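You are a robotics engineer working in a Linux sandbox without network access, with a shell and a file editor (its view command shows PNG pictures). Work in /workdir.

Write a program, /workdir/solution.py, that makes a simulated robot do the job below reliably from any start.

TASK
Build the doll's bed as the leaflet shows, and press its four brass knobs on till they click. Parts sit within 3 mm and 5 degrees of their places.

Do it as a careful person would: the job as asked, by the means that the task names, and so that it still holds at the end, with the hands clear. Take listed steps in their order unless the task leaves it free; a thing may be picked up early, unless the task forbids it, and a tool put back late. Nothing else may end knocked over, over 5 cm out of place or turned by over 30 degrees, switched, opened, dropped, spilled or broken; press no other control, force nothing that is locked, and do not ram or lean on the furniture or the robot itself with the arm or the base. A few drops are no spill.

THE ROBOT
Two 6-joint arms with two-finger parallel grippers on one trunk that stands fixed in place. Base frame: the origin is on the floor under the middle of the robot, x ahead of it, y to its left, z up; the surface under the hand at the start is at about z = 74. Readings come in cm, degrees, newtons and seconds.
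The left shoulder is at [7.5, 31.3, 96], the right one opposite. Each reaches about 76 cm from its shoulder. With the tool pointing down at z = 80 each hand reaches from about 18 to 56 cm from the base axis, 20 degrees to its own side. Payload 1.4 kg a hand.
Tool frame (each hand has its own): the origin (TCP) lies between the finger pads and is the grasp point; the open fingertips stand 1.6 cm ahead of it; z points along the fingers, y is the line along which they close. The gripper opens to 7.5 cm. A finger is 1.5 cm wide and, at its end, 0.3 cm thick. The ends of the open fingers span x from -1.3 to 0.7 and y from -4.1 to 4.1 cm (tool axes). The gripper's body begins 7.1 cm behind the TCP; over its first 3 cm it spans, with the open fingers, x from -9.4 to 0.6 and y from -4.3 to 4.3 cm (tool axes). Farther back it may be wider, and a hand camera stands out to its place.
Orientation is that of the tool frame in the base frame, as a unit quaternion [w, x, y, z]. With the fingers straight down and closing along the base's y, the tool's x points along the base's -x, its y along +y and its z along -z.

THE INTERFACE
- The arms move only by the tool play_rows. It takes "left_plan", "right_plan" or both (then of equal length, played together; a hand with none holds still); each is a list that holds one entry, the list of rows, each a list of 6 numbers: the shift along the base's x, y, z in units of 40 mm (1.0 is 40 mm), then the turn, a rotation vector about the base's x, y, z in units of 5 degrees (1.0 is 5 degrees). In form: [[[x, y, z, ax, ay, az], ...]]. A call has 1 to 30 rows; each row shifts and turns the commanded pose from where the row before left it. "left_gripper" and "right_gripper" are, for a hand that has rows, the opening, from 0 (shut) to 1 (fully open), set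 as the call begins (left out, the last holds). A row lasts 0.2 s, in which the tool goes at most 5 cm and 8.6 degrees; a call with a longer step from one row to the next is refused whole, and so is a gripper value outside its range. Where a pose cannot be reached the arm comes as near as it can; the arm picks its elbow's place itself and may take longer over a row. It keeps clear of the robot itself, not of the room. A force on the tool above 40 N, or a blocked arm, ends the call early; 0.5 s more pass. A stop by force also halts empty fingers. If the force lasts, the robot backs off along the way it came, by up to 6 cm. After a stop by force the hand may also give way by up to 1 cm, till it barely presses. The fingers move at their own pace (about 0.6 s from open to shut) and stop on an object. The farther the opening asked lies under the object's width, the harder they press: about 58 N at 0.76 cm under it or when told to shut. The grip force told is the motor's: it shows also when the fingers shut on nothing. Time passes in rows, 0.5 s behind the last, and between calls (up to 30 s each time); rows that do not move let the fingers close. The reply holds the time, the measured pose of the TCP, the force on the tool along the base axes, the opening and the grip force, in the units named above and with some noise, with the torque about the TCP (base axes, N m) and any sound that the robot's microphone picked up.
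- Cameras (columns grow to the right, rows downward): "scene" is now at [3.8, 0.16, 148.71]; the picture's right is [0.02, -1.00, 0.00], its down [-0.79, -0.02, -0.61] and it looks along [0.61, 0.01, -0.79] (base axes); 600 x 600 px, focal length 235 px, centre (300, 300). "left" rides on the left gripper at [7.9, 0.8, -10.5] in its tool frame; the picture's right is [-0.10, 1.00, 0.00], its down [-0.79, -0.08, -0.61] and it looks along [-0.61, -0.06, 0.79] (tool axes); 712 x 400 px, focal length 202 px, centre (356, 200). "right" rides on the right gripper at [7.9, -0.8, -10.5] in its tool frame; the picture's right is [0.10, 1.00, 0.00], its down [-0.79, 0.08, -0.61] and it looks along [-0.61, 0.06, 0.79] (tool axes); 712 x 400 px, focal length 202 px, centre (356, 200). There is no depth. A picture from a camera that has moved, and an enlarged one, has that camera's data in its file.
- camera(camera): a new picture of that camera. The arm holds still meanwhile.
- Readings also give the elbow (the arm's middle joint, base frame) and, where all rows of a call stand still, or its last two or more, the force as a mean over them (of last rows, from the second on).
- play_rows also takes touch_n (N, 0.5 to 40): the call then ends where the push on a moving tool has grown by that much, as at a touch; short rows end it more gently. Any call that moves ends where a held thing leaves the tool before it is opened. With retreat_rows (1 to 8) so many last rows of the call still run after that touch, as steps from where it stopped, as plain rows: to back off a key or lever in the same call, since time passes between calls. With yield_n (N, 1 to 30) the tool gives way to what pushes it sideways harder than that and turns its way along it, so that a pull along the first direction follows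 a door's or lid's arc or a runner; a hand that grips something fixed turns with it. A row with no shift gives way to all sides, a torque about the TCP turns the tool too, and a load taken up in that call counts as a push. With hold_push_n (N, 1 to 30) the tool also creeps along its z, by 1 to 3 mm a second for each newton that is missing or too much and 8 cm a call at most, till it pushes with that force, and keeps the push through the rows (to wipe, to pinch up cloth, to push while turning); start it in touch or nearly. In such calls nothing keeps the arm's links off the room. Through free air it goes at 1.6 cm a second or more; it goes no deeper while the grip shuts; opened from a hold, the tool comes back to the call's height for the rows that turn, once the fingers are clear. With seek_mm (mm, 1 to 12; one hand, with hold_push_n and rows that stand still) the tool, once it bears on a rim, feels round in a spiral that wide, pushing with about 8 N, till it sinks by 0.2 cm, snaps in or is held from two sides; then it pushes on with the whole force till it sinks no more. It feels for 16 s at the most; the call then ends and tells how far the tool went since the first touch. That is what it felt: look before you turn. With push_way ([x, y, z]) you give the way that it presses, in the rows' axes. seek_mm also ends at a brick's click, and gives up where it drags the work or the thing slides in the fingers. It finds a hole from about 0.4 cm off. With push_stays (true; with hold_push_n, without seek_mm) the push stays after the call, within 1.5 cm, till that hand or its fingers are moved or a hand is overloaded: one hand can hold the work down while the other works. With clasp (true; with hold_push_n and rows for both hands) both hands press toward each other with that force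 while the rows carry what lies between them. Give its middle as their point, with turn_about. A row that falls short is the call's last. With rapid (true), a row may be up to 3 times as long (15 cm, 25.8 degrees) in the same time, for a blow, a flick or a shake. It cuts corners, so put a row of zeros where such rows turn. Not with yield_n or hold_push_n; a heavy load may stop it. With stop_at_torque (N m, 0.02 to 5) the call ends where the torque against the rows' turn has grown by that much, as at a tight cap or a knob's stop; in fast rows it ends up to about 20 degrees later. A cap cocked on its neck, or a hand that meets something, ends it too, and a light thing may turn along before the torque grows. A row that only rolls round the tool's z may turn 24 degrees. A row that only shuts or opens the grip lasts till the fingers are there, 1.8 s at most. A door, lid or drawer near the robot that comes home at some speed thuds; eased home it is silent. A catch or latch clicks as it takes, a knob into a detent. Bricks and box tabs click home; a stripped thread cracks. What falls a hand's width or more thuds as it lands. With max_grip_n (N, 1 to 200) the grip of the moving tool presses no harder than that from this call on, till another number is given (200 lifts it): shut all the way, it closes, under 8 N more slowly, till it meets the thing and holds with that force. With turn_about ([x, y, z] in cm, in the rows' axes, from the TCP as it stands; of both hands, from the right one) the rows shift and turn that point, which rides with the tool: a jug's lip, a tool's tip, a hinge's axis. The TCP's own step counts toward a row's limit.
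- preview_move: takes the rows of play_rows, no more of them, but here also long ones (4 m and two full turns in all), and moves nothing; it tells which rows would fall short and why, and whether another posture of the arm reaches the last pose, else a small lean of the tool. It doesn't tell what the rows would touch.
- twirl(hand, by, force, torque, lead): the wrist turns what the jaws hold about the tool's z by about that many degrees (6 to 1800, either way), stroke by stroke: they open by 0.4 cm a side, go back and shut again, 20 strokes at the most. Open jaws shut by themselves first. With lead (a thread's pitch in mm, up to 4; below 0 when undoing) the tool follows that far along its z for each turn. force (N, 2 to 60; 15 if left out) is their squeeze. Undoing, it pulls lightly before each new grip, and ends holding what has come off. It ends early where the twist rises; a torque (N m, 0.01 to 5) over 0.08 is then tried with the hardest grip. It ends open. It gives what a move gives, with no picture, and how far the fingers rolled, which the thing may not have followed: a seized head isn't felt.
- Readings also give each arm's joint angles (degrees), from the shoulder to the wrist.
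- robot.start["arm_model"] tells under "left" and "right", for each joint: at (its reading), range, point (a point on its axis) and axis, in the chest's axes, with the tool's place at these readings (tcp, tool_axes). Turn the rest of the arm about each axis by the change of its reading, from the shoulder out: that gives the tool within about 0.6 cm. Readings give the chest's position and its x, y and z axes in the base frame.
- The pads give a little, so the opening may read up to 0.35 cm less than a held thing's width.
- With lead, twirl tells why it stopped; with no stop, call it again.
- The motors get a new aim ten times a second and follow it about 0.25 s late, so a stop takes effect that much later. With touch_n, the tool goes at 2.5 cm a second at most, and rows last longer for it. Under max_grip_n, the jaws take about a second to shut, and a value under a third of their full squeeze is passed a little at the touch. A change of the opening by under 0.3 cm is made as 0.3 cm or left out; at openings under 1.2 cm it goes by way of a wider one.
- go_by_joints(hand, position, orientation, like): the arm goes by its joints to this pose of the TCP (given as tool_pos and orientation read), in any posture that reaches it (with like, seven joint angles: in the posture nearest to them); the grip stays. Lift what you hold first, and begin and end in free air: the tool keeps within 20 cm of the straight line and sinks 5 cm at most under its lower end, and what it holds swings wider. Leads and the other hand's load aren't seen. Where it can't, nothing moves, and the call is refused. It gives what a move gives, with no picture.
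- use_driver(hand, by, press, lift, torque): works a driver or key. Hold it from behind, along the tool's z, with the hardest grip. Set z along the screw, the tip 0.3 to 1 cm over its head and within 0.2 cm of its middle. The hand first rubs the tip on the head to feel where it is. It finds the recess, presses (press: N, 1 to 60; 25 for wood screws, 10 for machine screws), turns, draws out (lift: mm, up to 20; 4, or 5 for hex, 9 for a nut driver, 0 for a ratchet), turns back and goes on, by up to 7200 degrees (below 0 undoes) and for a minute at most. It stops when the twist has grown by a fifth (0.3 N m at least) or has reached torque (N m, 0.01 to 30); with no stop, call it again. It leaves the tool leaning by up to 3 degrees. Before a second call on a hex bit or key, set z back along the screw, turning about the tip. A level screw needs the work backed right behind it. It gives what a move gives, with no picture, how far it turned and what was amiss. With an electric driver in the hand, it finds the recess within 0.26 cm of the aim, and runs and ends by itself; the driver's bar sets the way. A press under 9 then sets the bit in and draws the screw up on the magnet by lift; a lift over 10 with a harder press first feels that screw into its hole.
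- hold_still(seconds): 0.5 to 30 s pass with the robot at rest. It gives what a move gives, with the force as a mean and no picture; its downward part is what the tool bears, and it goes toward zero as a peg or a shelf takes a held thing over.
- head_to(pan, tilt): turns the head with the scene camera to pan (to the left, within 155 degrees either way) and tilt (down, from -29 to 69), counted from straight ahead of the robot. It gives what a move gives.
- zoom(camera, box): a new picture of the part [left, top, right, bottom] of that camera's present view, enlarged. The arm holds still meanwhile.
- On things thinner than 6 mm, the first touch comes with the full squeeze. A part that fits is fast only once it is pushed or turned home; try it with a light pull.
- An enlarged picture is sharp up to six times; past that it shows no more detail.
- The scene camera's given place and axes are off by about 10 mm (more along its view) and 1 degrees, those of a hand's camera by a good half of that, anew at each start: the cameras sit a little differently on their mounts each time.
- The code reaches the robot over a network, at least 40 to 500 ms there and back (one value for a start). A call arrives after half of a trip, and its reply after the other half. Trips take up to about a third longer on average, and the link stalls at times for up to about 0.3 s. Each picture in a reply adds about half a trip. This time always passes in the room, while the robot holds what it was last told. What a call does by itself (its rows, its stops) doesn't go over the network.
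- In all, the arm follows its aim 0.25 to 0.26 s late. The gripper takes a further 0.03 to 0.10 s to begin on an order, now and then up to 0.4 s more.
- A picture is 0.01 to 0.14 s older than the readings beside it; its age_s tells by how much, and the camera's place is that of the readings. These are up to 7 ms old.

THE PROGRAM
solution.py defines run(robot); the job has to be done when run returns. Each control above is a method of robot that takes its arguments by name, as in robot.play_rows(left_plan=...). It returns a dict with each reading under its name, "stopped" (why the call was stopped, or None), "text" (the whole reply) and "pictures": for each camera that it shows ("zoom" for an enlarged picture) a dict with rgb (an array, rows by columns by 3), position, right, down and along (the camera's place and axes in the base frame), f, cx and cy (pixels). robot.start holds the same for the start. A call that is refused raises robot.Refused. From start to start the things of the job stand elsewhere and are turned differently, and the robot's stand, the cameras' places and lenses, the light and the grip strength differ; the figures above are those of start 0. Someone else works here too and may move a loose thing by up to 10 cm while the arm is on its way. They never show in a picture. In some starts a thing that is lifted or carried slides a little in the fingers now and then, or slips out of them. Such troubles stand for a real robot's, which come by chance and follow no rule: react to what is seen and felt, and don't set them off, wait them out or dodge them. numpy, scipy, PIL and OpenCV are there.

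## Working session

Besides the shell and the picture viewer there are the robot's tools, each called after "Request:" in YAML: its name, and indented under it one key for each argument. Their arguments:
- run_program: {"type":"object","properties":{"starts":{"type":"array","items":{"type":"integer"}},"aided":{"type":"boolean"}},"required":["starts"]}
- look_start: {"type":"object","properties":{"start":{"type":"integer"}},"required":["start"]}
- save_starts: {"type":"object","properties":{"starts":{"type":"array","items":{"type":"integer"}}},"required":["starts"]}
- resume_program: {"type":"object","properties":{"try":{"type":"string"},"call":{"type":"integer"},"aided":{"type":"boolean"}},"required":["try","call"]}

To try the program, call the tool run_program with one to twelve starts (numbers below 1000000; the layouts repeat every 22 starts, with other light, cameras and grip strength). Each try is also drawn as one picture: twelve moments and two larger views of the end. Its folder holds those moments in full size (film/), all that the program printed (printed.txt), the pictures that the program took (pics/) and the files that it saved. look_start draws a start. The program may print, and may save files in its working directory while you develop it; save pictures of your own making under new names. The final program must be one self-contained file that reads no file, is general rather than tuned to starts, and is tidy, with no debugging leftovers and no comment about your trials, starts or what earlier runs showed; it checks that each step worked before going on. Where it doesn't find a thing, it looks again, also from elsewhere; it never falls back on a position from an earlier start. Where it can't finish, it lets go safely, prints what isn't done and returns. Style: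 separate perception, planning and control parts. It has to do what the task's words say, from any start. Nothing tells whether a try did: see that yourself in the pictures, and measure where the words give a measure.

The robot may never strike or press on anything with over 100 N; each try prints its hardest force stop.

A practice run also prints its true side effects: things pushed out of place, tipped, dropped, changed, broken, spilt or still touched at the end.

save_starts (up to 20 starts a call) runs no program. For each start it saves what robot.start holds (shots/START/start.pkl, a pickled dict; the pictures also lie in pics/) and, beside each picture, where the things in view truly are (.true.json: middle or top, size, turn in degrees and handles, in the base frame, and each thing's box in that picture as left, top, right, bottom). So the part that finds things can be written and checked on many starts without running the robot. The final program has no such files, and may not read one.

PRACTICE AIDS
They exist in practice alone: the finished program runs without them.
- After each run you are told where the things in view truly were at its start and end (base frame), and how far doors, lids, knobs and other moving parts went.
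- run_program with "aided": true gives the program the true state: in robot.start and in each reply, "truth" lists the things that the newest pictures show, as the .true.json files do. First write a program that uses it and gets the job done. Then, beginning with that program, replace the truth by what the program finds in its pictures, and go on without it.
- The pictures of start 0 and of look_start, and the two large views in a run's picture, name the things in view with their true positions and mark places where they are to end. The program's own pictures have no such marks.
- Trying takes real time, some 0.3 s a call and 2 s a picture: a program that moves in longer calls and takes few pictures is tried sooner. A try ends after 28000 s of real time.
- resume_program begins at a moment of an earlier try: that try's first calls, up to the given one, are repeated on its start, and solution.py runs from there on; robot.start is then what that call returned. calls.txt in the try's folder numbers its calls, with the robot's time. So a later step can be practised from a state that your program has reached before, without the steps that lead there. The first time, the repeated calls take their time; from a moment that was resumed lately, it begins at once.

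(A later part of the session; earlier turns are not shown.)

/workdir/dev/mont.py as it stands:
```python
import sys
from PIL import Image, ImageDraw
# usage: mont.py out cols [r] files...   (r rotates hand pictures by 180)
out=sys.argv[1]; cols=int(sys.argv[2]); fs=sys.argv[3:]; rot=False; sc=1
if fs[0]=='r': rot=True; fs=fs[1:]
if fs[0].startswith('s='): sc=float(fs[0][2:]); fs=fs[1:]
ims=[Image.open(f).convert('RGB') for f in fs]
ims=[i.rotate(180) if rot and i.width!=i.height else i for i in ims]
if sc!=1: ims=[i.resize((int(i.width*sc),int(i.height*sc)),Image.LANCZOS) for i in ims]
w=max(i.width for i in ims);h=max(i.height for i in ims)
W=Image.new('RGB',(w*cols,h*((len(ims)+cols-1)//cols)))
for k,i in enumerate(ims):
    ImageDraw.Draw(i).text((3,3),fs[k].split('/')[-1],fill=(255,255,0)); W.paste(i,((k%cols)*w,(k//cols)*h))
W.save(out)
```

Request:
run_program:
  starts: [17,1]

```text
start 17: the program ran to its end; ended at 85 s after 79 calls; force stops 0; side effects: none; picture: runs/008_start17/film.png
truly, at the start (base frame, cm): short bed end middle [63.0, -15.6, 81.5], turned 73.0 degrees; side rail middle [52.5, 20.5, 76.4], turned 0.0 degrees; side rail middle [52.5, 25.2, 76.4], turned 0.0 degrees; bed slat middle [39.5, 36.0, 75.6], turned -90.0 degrees; bed slat middle [44.7, 36.0, 75.6], turned -90.0 degrees; bed slat middle [49.9, 36.0, 75.6], turned -90.0 degrees; bed slat middle [55.1, 36.0, 75.6], turned -90.0 degrees; bed slat middle [65.2, 37.6, 75.6], turned -132.0 degrees; tall heart panel middle [53.5, -36.0, 81.0], turned -90.0 degrees; short heart panel middle [53.5, -31.0, 78.5], turned -90.0 degrees; bed knob middle [42.4, -46.2, 75.1], turned 89.0 degrees; bed knob middle [48.0, -7.0, 76.0], turned 173.0 degrees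; bed knob middle [41.5, -20.9, 76.0], turned 101.0 degrees; bed knob middle [48.7, -25.5, 76.0], turned 96.0 degrees; panel holder middle [53.5, -33.5, 76.3], turned -90.0 degrees
truly, at the end (base frame, cm): short bed end middle [63.0, -15.6, 81.5], turned 73.0 degrees; side rail middle [52.5, 20.5, 76.4], turned 0.0 degrees; side rail middle [52.5, 25.2, 76.4], turned 0.0 degrees; bed slat middle [39.5, 36.0, 75.6], turned -90.0 degrees; bed slat middle [44.7, 36.0, 75.6], turned -90.0 degrees; bed slat middle [49.9, 36.0, 75.6], turned -90.0 degrees; bed slat middle [55.1, 36.0, 75.6], turned -90.0 degrees; bed slat middle [65.2, 37.6, 75.6], turned -132.0 degrees; tall heart panel middle [53.5, -36.0, 81.0], turned -90.0 degrees; short heart panel middle [53.5, -31.0, 78.5], turned -90.0 degrees; bed knob middle [48.0, -7.0, 76.0], turned 173.0 degrees; bed knob middle [41.5, -20.9, 76.0], turned 101.0 degrees; tall bed end middle [61.0, 13.5, 83.5], turned -90.0 degrees; green felt board middle [54.0, 0.0, 74.4], turned -90.0 degrees
real 197.5407452583313

start 1: the program ran to its end; ended at 84 s after 79 calls; force stops 0; side effects: none; picture: runs/008_start1/film.png
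truly, at the start (base frame, cm): short bed end middle [60.4, -25.1, 81.5], turned -85.0 degrees; side rail middle [52.5, 15.5, 76.4], turned 0.0 degrees; side rail middle [52.5, 20.2, 76.4], turned 0.0 degrees; bed slat middle [37.3, 31.8, 75.6], turned -112.0 degrees; bed slat middle [44.7, 31.0, 75.6], turned -90.0 degrees; bed slat middle [49.9, 31.0, 75.6], turned -90.0 degrees; bed slat middle [55.1, 31.0, 75.6], turned -90.0 degrees; bed slat middle [67.7, 29.1, 75.6], turned 85.0 degrees; tall heart panel middle [53.5, -41.0, 81.0], turned -90.0 degrees; short heart panel middle [53.5, -36.0, 78.5], turned -90.0 degrees; bed knob middle [41.4, -14.7, 76.0], turned 25.0 degrees; bed knob middle [34.4, -41.1, 75.1], turned 84.0 degrees; bed knob middle [56.9, -16.8, 76.0], turned 53.0 degrees; bed knob middle [44.5, -28.5, 76.0], turned 48.0 degrees; panel holder middle [53.5, -38.5, 76.3], turned -90.0 degrees
truly, at the end (base frame, cm): short bed end middle [60.4, -25.1, 81.5], turned -85.0 degrees; side rail middle [52.5, 15.5, 76.4], turned 0.0 degrees; side rail middle [52.5, 20.2, 76.4], turned 0.0 degrees; bed slat middle [37.3, 31.8, 75.6], turned -112.0 degrees; bed slat middle [44.7, 31.0, 75.6], turned -90.0 degrees; bed slat middle [49.9, 31.0, 75.6], turned -90.0 degrees; bed slat middle [55.1, 31.0, 75.6], turned -90.0 degrees; bed slat middle [67.7, 29.1, 75.6], turned 85.0 degrees; short heart panel middle [53.5, -36.0, 78.5], turned -90.0 degrees; bed knob middle [34.4, -41.1, 75.1], turned 84.0 degrees; bed knob middle [56.9, -16.8, 76.0], turned 53.0 degrees; bed knob middle [44.5, -28.5, 76.0], turned 48.0 degrees; tall bed end middle [61.0, 8.5, 83.5], turned -90.0 degrees; green felt board middle [54.0, -5.0, 74.4], turned -90.0 degrees
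real 189.13077569007874
```

```bash
cd /workdir && cat > /tmp/c.py <<'E'
import pickle,numpy as np
np.set_printoptions(precision=2,suppress=True,linewidth=200,floatmode='fixed',sign=' ')
L=[pickle.load(open(f'/workdir/runs/008_start{s}/log.pkl','rb')) for s in(17,1)]
for a,b in zip(*L):
    t=a['tag']; ix=[int(c)-1 for c in t[0]] if not isinstance(t,str) else [0,1,2,3,4,5]; oth=[i for i in range(6) if i not in ix]
    ds=[d['q'][h]-d['q0'][h] for d in(a,b) for h in('left','right')]
    print(str(t).ljust(22),*[np.array([d[i] for d in ds]) for i in ix],'other',round(max([abs(d[oth]).max() for d in ds]),2) if oth else '')
E
python3 /tmp/c.py; cd runs/008_start17/pics; python3 /workdir/dev/mont.py /tmp/m1.png 3 r s=.8 $(ls *zoom.png)
```

```text
rest                   [ 0.00  0.05  0.00  0.09] [-0.02 -0.02  0.02  0.02] [ 0.06  0.10  0.01  0.04] [-0.03 -1.01 -0.01 -1.00] [-0.00  0.06  0.00  0.00] [ 0.00  1.19 -0.00  1.22] other 
centre                 [ 0.08  0.10 -0.01  0.13] [-0.04 -0.05 -0.04 -0.06] [ 0.03 -0.01 -0.01  0.06] [-0.03  0.01  0.03 -0.03] [ 0.07  0.11 -0.04  0.11] [-0.03 -0.08 -0.04 -0.05] other 
('146', 2, 1, 0)       [ 0.03  0.03 -0.00 -0.03] [ 0.46  0.18  0.17  0.32] [ 0.19  0.13  0.03  0.15] other 0.07
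('146', 2, 1, 0.2)     [ 0.06 -0.03  0.02  0.05] [ 0.50  0.42  0.41  0.33] [ 0.30  0.16  0.13  0.36] other 0.04
('146', 2, 1, 0.4)     [ 0.13  0.07  0.19  0.17] [ 0.62  0.68  0.76  0.48] [ 0.30  0.24  0.35  0.30] other 0.08
('146', 2, 1, 0.6)     [ 0.31  0.19  0.17  0.27] [ 0.91  0.78  0.66  0.75] [ 0.47  0.49  0.48  0.56] other 0.08
('146', 2, 1, 1.0)     [ 0.45  0.47  0.34  0.55] [ 1.28  1.15  1.01  1.17] [ 0.59  0.71  0.54  0.65] other 0.05
('146', 2, -1, 0)      [ 0.08 -0.08 -0.01  0.10] [-0.16 -0.32 -0.08 -0.01] [-0.23 -0.20 -0.00 -0.28] other 0.08
('146', 2, -1, 0.2)    [-0.03 -0.10 -0.00 -0.02] [-0.13 -0.31 -0.10 -0.09] [-0.24 -0.32 -0.22 -0.28] other 0.09
('146', 2, -1, 0.4)    [-0.17 -0.10  0.01 -0.21] [-0.49 -0.36 -0.14 -0.62] [-0.41 -0.38 -0.26 -0.43] other 0.05
('146', 2, -1, 0.6)    [-0.27 -0.19 -0.05 -0.28] [-0.42 -0.42 -0.19 -0.64] [-0.36 -0.31 -0.14 -0.40] other 0.05
('146', 2, -1, 1.0)    [-0.40 -0.46 -0.35 -0.46] [-0.98 -0.81 -0.62 -1.05] [-0.74 -0.64 -0.37 -0.50] other 0.12
('146', 3, 1, 0)       [ 0.06 -0.01 -0.02 -0.03] [ 0.56  0.52  0.43  0.42] [ 0.26  0.05  0.16  0.21] other 0.04
('146', 3, 1, 0.3)     [ 0.11  0.11  0.15  0.23] [ 0.81  0.48  0.44  0.46] [ 0.32  0.38  0.34  0.49] other 0.07
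('146', 3, 1, 0.6)     [ 0.38  0.20  0.35  0.37] [ 0.98  0.78  0.88  0.90] [ 0.73  0.31  0.60  0.79] other 0.06
('146', 3, -1, 0)      [ 0.09 -0.00 -0.01  0.04] [-0.27 -0.40 -0.10 -0.18] [-0.23 -0.27 -0.17 -0.10] other 0.05
('146', 3, -1, 0.3)    [-0.01  0.05 -0.07 -0.01] [-0.73 -0.73 -0.60 -0.50] [-0.39 -0.35 -0.36 -0.18] other 0.03
('146', 3, -1, 0.6)    [-0.30 -0.23 -0.29 -0.19] [-0.69 -0.67 -0.40 -0.41] [-0.63 -0.49 -0.57 -0.69] other 0.05
('25', 2, 1, 0)        [-0.00  0.00  0.01  0.01] [-0.00  0.04 -0.01  0.00] other 0.1
('25', 2, 1, 0.2)      [ 0.23  0.00 -0.03  0.20] [ 0.09  0.07  0.29 -0.00] other 0.11
('25', 2, 1, 0.4)      [ 0.26  0.11  0.02  0.18] [ 0.19  0.09  0.12  0.05] other 0.14
('25', 2, 1, 0.6)      [ 0.38  0.28  0.19  0.28] [ 0.10  0.34  0.53 -0.00] other 0.09
('25', 2, 1, 1.0)      [ 0.99  0.50  0.58  0.81] [ 0.33  0.45  0.79  0.22] other 0.06
('25', 2, -1, 0)       [ 0.03  0.02  0.00 -0.00] [ 0.07 -0.05  0.02  0.00] other 0.09
('25', 2, -1, 0.2)     [-0.01 -0.17 -0.02 -0.01] [-0.11 -0.05 -0.02 -0.01] other 0.07
('25', 2, -1, 0.4)     [ 0.01 -0.10 -0.20  0.02] [-0.09 -0.04 -0.03 -0.00] other 0.07
('25', 2, -1, 0.6)     [-0.28 -0.03  0.04 -0.30] [-0.23 -0.44 -0.26 -0.13] other 0.16
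('25', 2, -1, 1.0)     [-0.57 -0.74 -1.21 -0.53] [-0.68 -0.68 -0.61 -0.37] other 0.09
('25', 3, 1, 0)        [-0.07 -0.01 -0.01  0.01] [-0.11 -0.00  0.00  0.01] other 0.08
('25', 3, 1, 0.3)      [ 0.34  0.48  0.28  0.27] [ 0.12  0.20  0.21 -0.03] other 0.1
('25', 3, 1, 0.6)      [ 0.33  0.65  0.41  0.62] [ 0.22  0.59  0.53  0.03] other 0.09
('25', 3, -1, 0)       [-0.03  0.01 -0.13  0.03] [ 0.05 -0.21 -0.17 -0.00] other 0.11
('25', 3, -1, 0.3)     [ 0.01 -0.03 -0.30 -0.00] [-0.17 -0.24 -0.08 -0.00] other 0.09
('25', 3, -1, 0.6)     [-0.38 -0.10 -0.28 -0.61] [-0.31 -0.49 -0.37 -0.19] other 0.09
('3', 2, 1, 0)         [ 0.11  0.14  0.03  0.04] other 0.1
('3', 2, 1, 0.2)       [ 0.49  0.29  0.09  0.11] other 0.09
('3', 2, 1, 0.4)       [ 0.97  0.56  0.50  0.06] other 0.09
('3', 2, 1, 0.6)       [ 0.93  0.43  0.50  0.31] other 0.08
('3', 2, 1, 1.0)       [ 1.19  0.81  1.37  1.10] other 0.1
('3', 2, -1, 0)        [-0.42 -0.01 -0.05 -0.02] other 0.11
('3', 2, -1, 0.2)      [-0.56 -0.21 -0.29 -0.47] other 0.08
('3', 2, -1, 0.4)      [-0.54 -0.02 -0.40 -0.42] other 0.08
('3', 2, -1, 0.6)      [-1.05 -0.51 -0.94 -0.91] other 0.07
('3', 2, -1, 1.0)      [-0.63 -0.72 -0.89 -1.18] other 0.12
rest                   [-0.02  0.00 -0.04  0.00] [ 0.03  0.01 -0.01  0.00] [-0.07 -0.00  0.12  0.11] [ 0.08  0.03 -0.02  0.00] [ 0.01 -0.00 -0.06 -0.07] [-0.01  0.00 -0.02  0.00] other 
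```

View /tmp/m1.png

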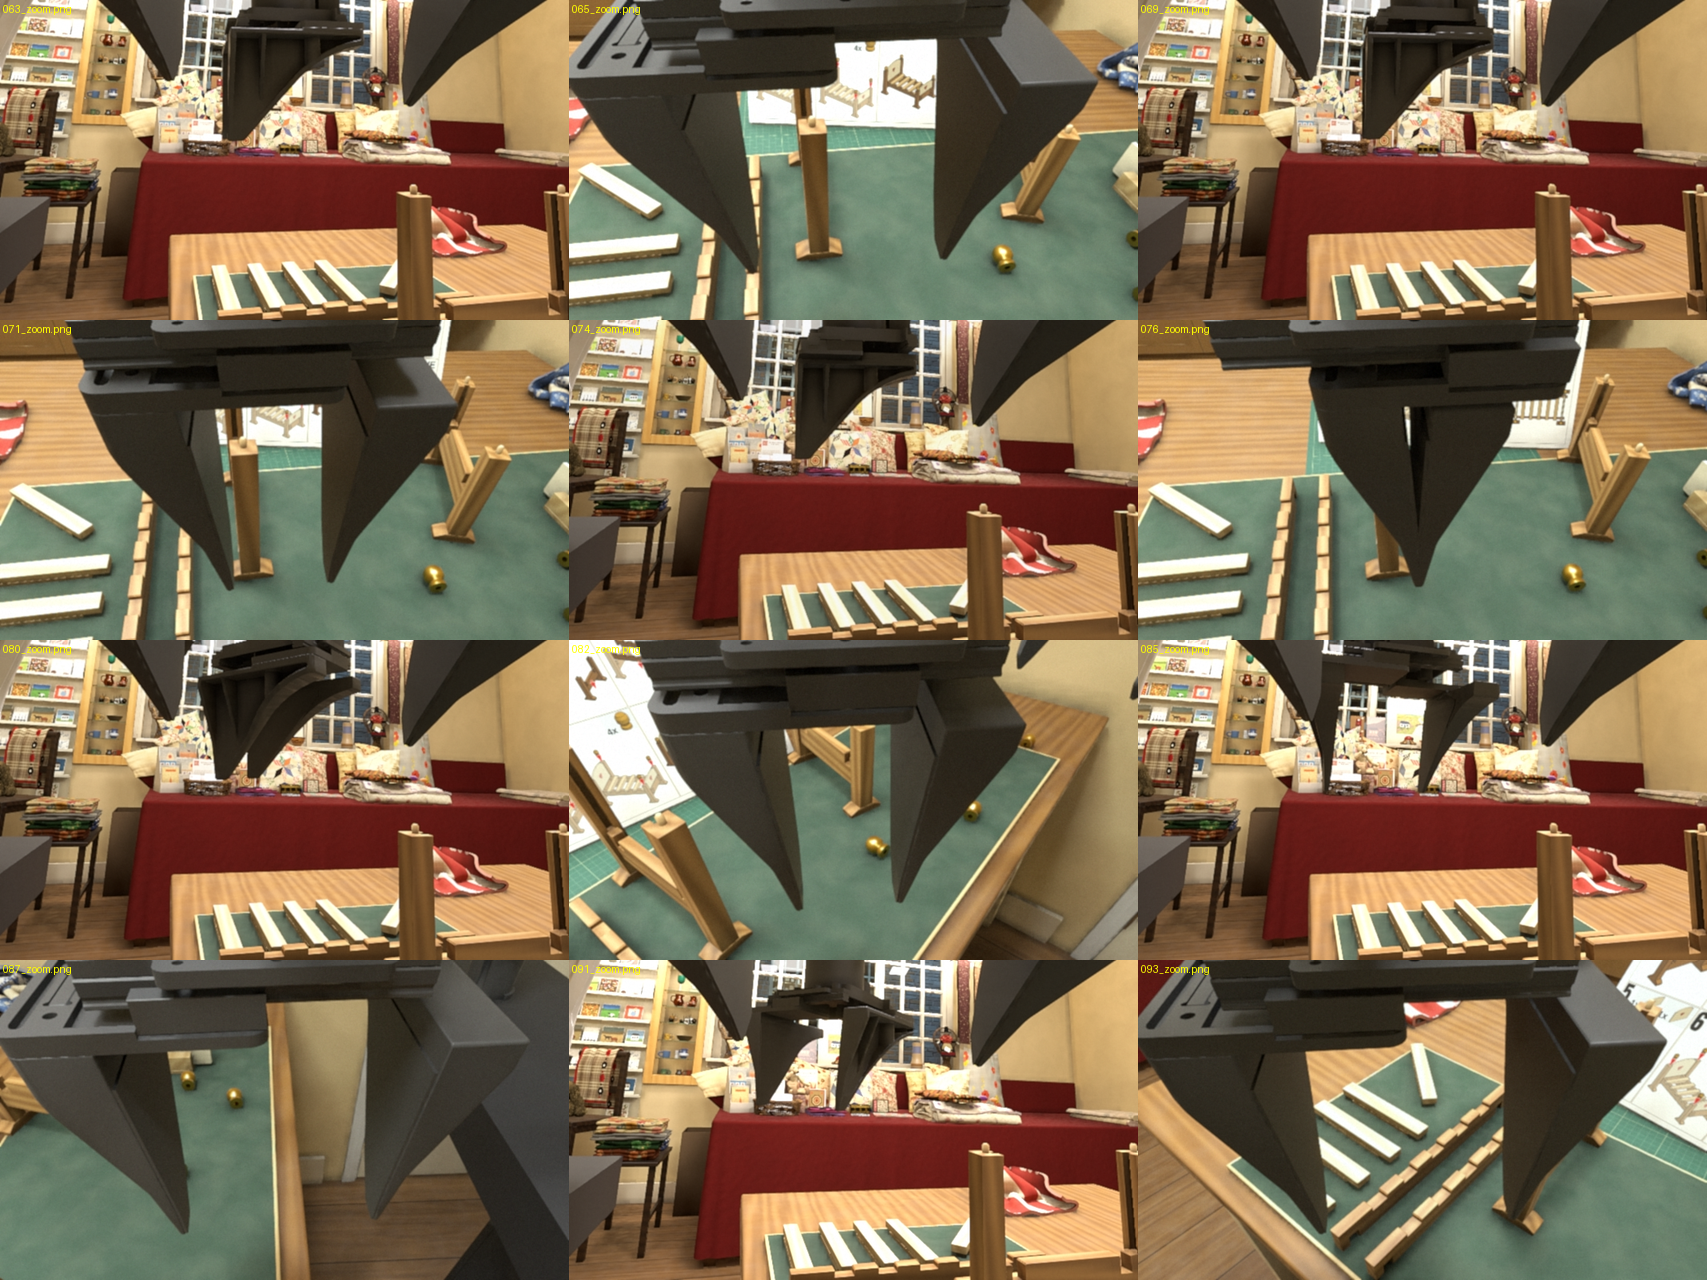

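```bash
cd /workdir; ls -R src dev; wc -l src/*.py dev/*.py; ls runs
```

```text
dev:
base.py
draw.py
env.py
kin.py
mont.py
param.py
truth.py
util.py

src:
a_geometry.py
b_models.py
c_fit.py
  215 src/a_geometry.py
   86 src/b_models.py
  250 src/c_fit.py
   37 dev/base.py
   27 dev/draw.py
    4 dev/env.py
   36 dev/kin.py
   14 dev/mont.py
   49 dev/param.py
   16 dev/truth.py
   12 dev/util.py
  746 total
002_start0
003_start17
004_start0
005_start0
006_start0
007_start1
007_start12
007_start17
007_start18
008_start1
008_start17
```

```bash
cd /workdir; cat src/a_geometry.py src/b_models.py
```

```text
"""Builds the doll's bed: two ends, two rails, five slats, two heart panels, four knobs.

Lengths are in cm and angles in degrees unless a name says otherwise.
Sections: geometry, models, perception, planning, control, the job.
"""
import itertools

import cv2
import numpy as np
from scipy import ndimage
from scipy.spatial import ConvexHull
from scipy.spatial.transform import Rotation

cv2.setNumThreads(1)

# ======================================================================================
# Geometry
# ======================================================================================

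EX, EY, EZ = np.eye(3)


def unit(v):
    v = np.asarray(v, float)
    return v / np.maximum(np.linalg.norm(v, axis=-1, keepdims=True), 1e-12)


def norm(v):
    return float(np.linalg.norm(v))


def cross(a, b):
    return a[..., [1, 2, 0]] * b[..., [2, 0, 1]] - a[..., [2, 0, 1]] * b[..., [1, 2, 0]]


def rot(axis, degrees):
    """Rotation matrix about a unit axis."""
    x, y, z = axis
    c, s = np.cos(np.radians(degrees)), np.sin(np.radians(degrees))
    k = 1 - c
    return np.array([[c + x * x * k, x * y * k - z * s, x * z * k + y * s],
                     [y * x * k + z * s, c + y * y * k, y * z * k - x * s],
                     [z * x * k - y * s, z * y * k + x * s, c + z * z * k]])


def rot_vec(radians):
    return rot(unit(radians), np.degrees(norm(radians)))


def turn_of(matrix):
    """Rotation vector (radians) of a rotation matrix."""
    return Rotation.from_matrix(matrix).as_rotvec()


def wrap(degrees, period=360.0):
    return (degrees + period / 2) % period - period / 2


class Pose:
    """A rigid transform; `a @ b` chains two, calling one maps points."""

    def __init__(self, p=(0, 0, 0), R=None):
        self.p = np.array(p, float)
        self.R = np.eye(3) if R is None else np.array(R, float)

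    def __matmul__(self, other):
        return Pose(self.p + self.R @ other.p, self.R @ other.R)

    def __call__(self, points):
        return np.asarray(points, float) @ self.R.T + self.p

    @property
    def inv(self):
        return Pose(-self.R.T @ self.p, self.R.T)

    @property
    def yaw(self):
        return float(np.degrees(np.arctan2(self.R[1, 0], self.R[0, 0])))

    @property
    def tilt(self):
        return float(np.degrees(np.arccos(np.clip(self.R[2, 2], -1, 1))))

    def shifted(self, shift):
        return Pose(self.p + shift, self.R)

    def turned(self, R, about):
        return Pose(about + R @ (self.p - about), R @ self.R)

    def gap_to(self, other):
        """Distance and angle to another pose."""
        return norm(other.p - self.p), float(np.degrees(norm(turn_of(other.R @ self.R.T))))

    def toward(self, other, share):
        R = rot_vec(share * turn_of(other.R @ self.R.T)) @ self.R
        return Pose(self.p + share * (other.p - self.p), R)


def flat_pose(x, y, z, yaw):
    return Pose((x, y, z), rot(EZ, yaw))


def box(x0, x1, y0, y1, z0, z1):
    return np.array(list(itertools.product((x0, x1), (y0, y1), (z0, z1))), float)


def prism(outline, axis, low, high):
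    """Corners of a convex outline drawn out along one axis."""
    outline = np.array(outline, float)
    return np.vstack([np.insert(outline, axis, level, axis=1) for level in (low, high)])


def lathe(profile, sides=24):
    """Corners of a convex (radius, height) profile turned about z."""
    angle = np.arange(sides) * 2 * np.pi / sides
    return np.array([(r * np.cos(a), r * np.sin(a), z) for r, z in profile for a in angle])


def mirrored(pieces, axis=0):
    sign = np.where(np.arange(3) == axis, -1, 1)
    return list(pieces) + [piece * sign for piece in pieces]


class Solid:
    """A union of convex pieces, with points along those edges that a camera can see."""

    def __init__(self, pieces, lines=(), spacing=0.08, sharp=30.0, veil=0.0):
        self.veil = veil
        self.corners = np.vstack(pieces)
        self.low, self.high = self.corners.min(0), self.corners.max(0)
        self.centre = (self.low + self.high) / 2
        self.radius = norm(self.high - self.low) / 2
        self.pieces = pieces
        hulls = [ConvexHull(piece) for piece in pieces]
        planes = [np.unique(hull.equations.round(6) + 0.0, axis=0) for hull in hulls]
        self.planes = np.vstack(planes)
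        self.first_plane = np.cumsum([0] + [len(p) for p in planes[:-1]])
        rows = [row for hull in hulls for row in self._hull_edges(hull, spacing)]
        edges = self._creases(np.vstack(rows))
        drawn = [self._sample(np.array(a), np.array(b), np.array(n), np.array(n), spacing)
                 for a, b, n in lines]
        edges = np.vstack([edges] + drawn)
        self.points, self.tangents, self.normals_a, self.normals_b = np.split(edges, 4, axis=1)
        bend = np.sum(self.normals_a * self.normals_b, 1)
        self.sharp = (bend < np.cos(np.radians(sharp))) | (bend > 0.99999)

    @staticmethod
    def _sample(a, b, normal_a, normal_b, spacing):
        count = max(1, int(round(norm(b - a) / spacing)))
        points = a + (np.arange(count)[:, None] + 0.5) / count * (b - a)
        return np.c_[points, np.tile(np.r_[unit(b - a), normal_a, normal_b], (count, 1))]

    def _hull_edges(self, hull, spacing):
        normals = hull.equations[:, :3]
        for i, neighbours in enumerate(hull.neighbors):
            for k, j in enumerate(neighbours):
                if j > i and normals[i] @ normals[j] < 0.9995:
                    a, b = hull.points[np.delete(hull.simplices[i], k)]
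                    yield self._sample(a, b, normals[i], normals[j], spacing)

    def _creases(self, edges):
        """Drops the seams between pieces; inner corners count as lines on a face."""
        points, tangents, first, second = np.split(edges, 4, axis=1)
        angle = (np.arange(24) + 0.37) * np.pi / 12
        ring = (np.cos(angle)[:, None, None] * first
                + np.sin(angle)[:, None, None] * cross(tangents, first))
        inside = np.array([self.depth(points + 0.02 * way) > 0 for way in ring])
        own = (np.sum(ring * first, 2) < 0) & (np.sum(ring * second, 2) < 0)
        filled = inside.sum(0)
        alone = filled == own.sum(0)
        keep = alone | ((np.abs(filled - 12) > 1) & (filled < 22))
        outward = unit(np.sum(ring * ~inside[..., None], 0))
        edges = np.c_[points, tangents, np.where(alone[:, None], first, outward),
                      np.where(alone[:, None], second, outward)]
        return edges[keep]

    def depth(self, points):
        """How deep points lie in the solid; below zero outside."""
        height = points @ self.planes[:, :3].T + self.planes[:, 3]
        return -np.maximum.reduceat(height, self.first_plane, axis=1).min(1)

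    def hides(self, points, eye, grow=-0.015):
        """Whether the solid, grown by a margin, lies between the eye and each point."""
        rays = eye - points
        offset = self.centre - points
        share = np.clip(np.sum(offset * rays, 1) / np.sum(rays * rays, 1), 0, 1)
        near = np.linalg.norm(offset - share[:, None] * rays, axis=1) < self.radius + abs(grow)
        hidden = np.zeros(len(points), bool)
        if near.any():
            height = points[near] @ self.planes[:, :3].T + self.planes[:, 3] - grow
            slope = rays[near] @ self.planes[:, :3].T
            slope = np.where(np.abs(slope) < 1e-9, 1e-9, slope)
            meets = -height / slope
            enter = np.maximum.reduceat(np.where(slope < 0, meets, 0), self.first_plane, axis=1)
            leave = np.minimum.reduceat(np.where(slope > 0, meets, 1), self.first_plane, axis=1)
            hidden[near] = (np.maximum(enter, 0) < np.minimum(leave, 1)).any(1)
        return hidden


class Frame:
    """A pose that may ride on another frame; a frame with a solid is a body."""

    def __init__(self, local, parent=None, solid=None):
        self.local, self.parent, self.solid = local, parent, solid

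    @property
    def pose(self):
        return self.local if self.parent is None else self.parent.pose @ self.local

    def place(self, pose, parent=None):
        self.parent = parent
        self.local = pose if parent is None else parent.pose.inv @ pose

    def rides_on(self, frame):
        return self is frame or (self.parent is not None and self.parent.rides_on(frame))


# ======================================================================================
# Models of the parts (x along a part, z up, origin under its middle) and of the bed
# ======================================================================================

BOARD_HALF, BOARD_THICK, BOARD_RIM = np.array([18.0, 44.0]), 0.9, 0.4
END_SPACING, RAIL_X, RAIL_Z, BAR_TOP = 27.0, 5.8, 4.2, 7.2
SLAT_PITCH, SLAT_Z = 4.8, 6.0
PEG_X, PEG_HEIGHT, KNOB_MIDDLE = 8.55, 0.7, 1.7
POST_TOP = {"tall": 16.6, "short": 12.6}


def ring(radius, z, normal, sides=16):
    points = lathe([(radius, z)], sides)
    return [(points[k - 1], points[k], normal) for k in range(sides)]


def end_solid(top):
    notch_in, notch_out = RAIL_X - 0.68, RAIL_X + 0.68
    half = [box(8.0, 9.6, -1.1, 1.1, 1.0, top),
            box(7.4, 8.0, 0.37, 1.1, 1.0, top),
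            box(7.4, 8.0, -1.1, -0.37, 1.0, top),
            box(7.4, 8.0, -0.37, 0.37, 1.0, BAR_TOP),
            prism([(-2.6, 0), (2.6, 0), (2.6, 0.45), (1.1, 1), (-1.1, 1), (-2.6, 0.45)], 0, 7.4, 9.6),
            prism([(notch_out, 5.7), (7.4, 5.7), (7.4, BAR_TOP), (notch_out + 0.15, BAR_TOP),
                   (notch_out, 7.05)], 1, -0.6, 0.6),
            lathe([(0.3, top), (0.3, top + 0.55), (0.19, top + PEG_HEIGHT)], 16) + (PEG_X, 0, 0)]
    side = [(notch_in, 5.7), (notch_in, 7.05), (notch_in - 0.15, BAR_TOP)]
    bar = [box(-7.4, 7.4, -0.6, 0.6, 3.2, 5.7),
           prism(side + [(-x, z) for x, z in side], 1, -0.6, 0.6)]
    return Solid(mirrored(half) + bar)


def rail_solid():
    def tooth(x0, x1, bevel):
        return prism([(x0, 2.4), (x1, 2.4), (x1, 2.85), (x1 - bevel, 3), (x0 + 0.15, 3), (x0, 2.85)],
                     1, -0.6, 0.6)

    half = [box(14.18, 15.2, -0.6, 0.6, 0, 1.5), tooth(1.07, SLAT_PITCH - 1.07, 0.15),
            tooth(SLAT_PITCH + 1.07, 2 * SLAT_PITCH - 1.07, 0.15), tooth(2 * SLAT_PITCH + 1.07, 15.2, 0)]
    return Solid(mirrored(half) + [box(-12.82, 12.82, -0.6, 0.6, 0, 1.5),
                                   box(-15.2, 15.2, -0.6, 0.6, 1.5, 2.4)])


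def slat_solid():
    boss = [(-4.92, 0), (4.92, 0), (5.12, 0.3), (5.12, 0.6), (-5.12, 0.6), (-5.12, 0.3)]
    return Solid([box(-7, 7, -1, 1, 0.6, 1.5), prism(boss, 1, -1, 1)])


def panel_solid(shoulder, top, heart_tip):
    arch = [(6.6 * np.cos(a), shoulder + (top - shoulder) * np.sin(a))
            for a in np.linspace(0, np.pi, 17)]
    plate = [(-7.7, 0), (7.7, 0), (7.9, 0.25), (7.9, shoulder), (-7.9, shoulder), (-7.9, 0.25)]
    lobe = [(0, 0)] + [(0.72 + 0.85 * np.cos(a), 2.13 + 0.85 * np.sin(a))
                       for a in np.radians(np.linspace(-41, 148, 9))]
    heart = [((sx * a[0], 0.302 * sy, heart_tip + a[1]), (sx * b[0], 0.302 * sy, heart_tip + b[1]),
              (0, sy, 0)) for a, b in zip(lobe, lobe[1:]) for sx in (-1, 1) for sy in (-1, 1)]
    return Solid([prism(plate, 1, -0.3, 0.3), prism(arch, 1, -0.3, 0.3)], heart)


def knob_solid():
    """The knob has its origin in the middle of the ball and its hole toward -z."""
    base = [(0.9, 0), (0.9, 0.45), (0.7, 0.75)]
    ball = [(0.7, 0.75), (1.1, 1.35), (1.1, 2.1), (0.7, 2.68), (0.35, 2.8)]
    return Solid([lathe(profile, 32) - (0, 0, KNOB_MIDDLE) for profile in (base, ball)],
                 ring(0.33, -KNOB_MIDDLE, (0, 0, -1)), sharp=60)


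def board_solid():
    """The board has its origin in the middle of the felt."""
    (x, y), (a, b) = BOARD_HALF, BOARD_HALF - BOARD_RIM
    felt = [(-a, -b, 0), (a, -b, 0), (a, b, 0), (-a, b, 0)]
    return Solid([box(-x, x, -y, y, -BOARD_THICK, 0)],
                 [(felt[k - 1], felt[k], (0, 0, 1)) for k in range(4)], spacing=0.25)


def holder_solid():
    return Solid(mirrored([box(-5, 5, 2.9, 4.5, 0.6, 2.8)], 1)
                 + [box(-5, 5, -2.1, 2.1, 0.6, 2.8), box(-5, 5, -4.5, 4.5, 0, 0.6)])


SOLIDS = {"tall end": end_solid(POST_TOP["tall"]), "short end": end_solid(POST_TOP["short"]),
          "rail": rail_solid(), "slat": slat_solid(), "knob": knob_solid(),
          "tall panel": panel_solid(8.9, 11.1, 4.0), "short panel": panel_solid(4.9, 6.1, 1.5),
          "holder": holder_solid(), "board": board_solid()}
```

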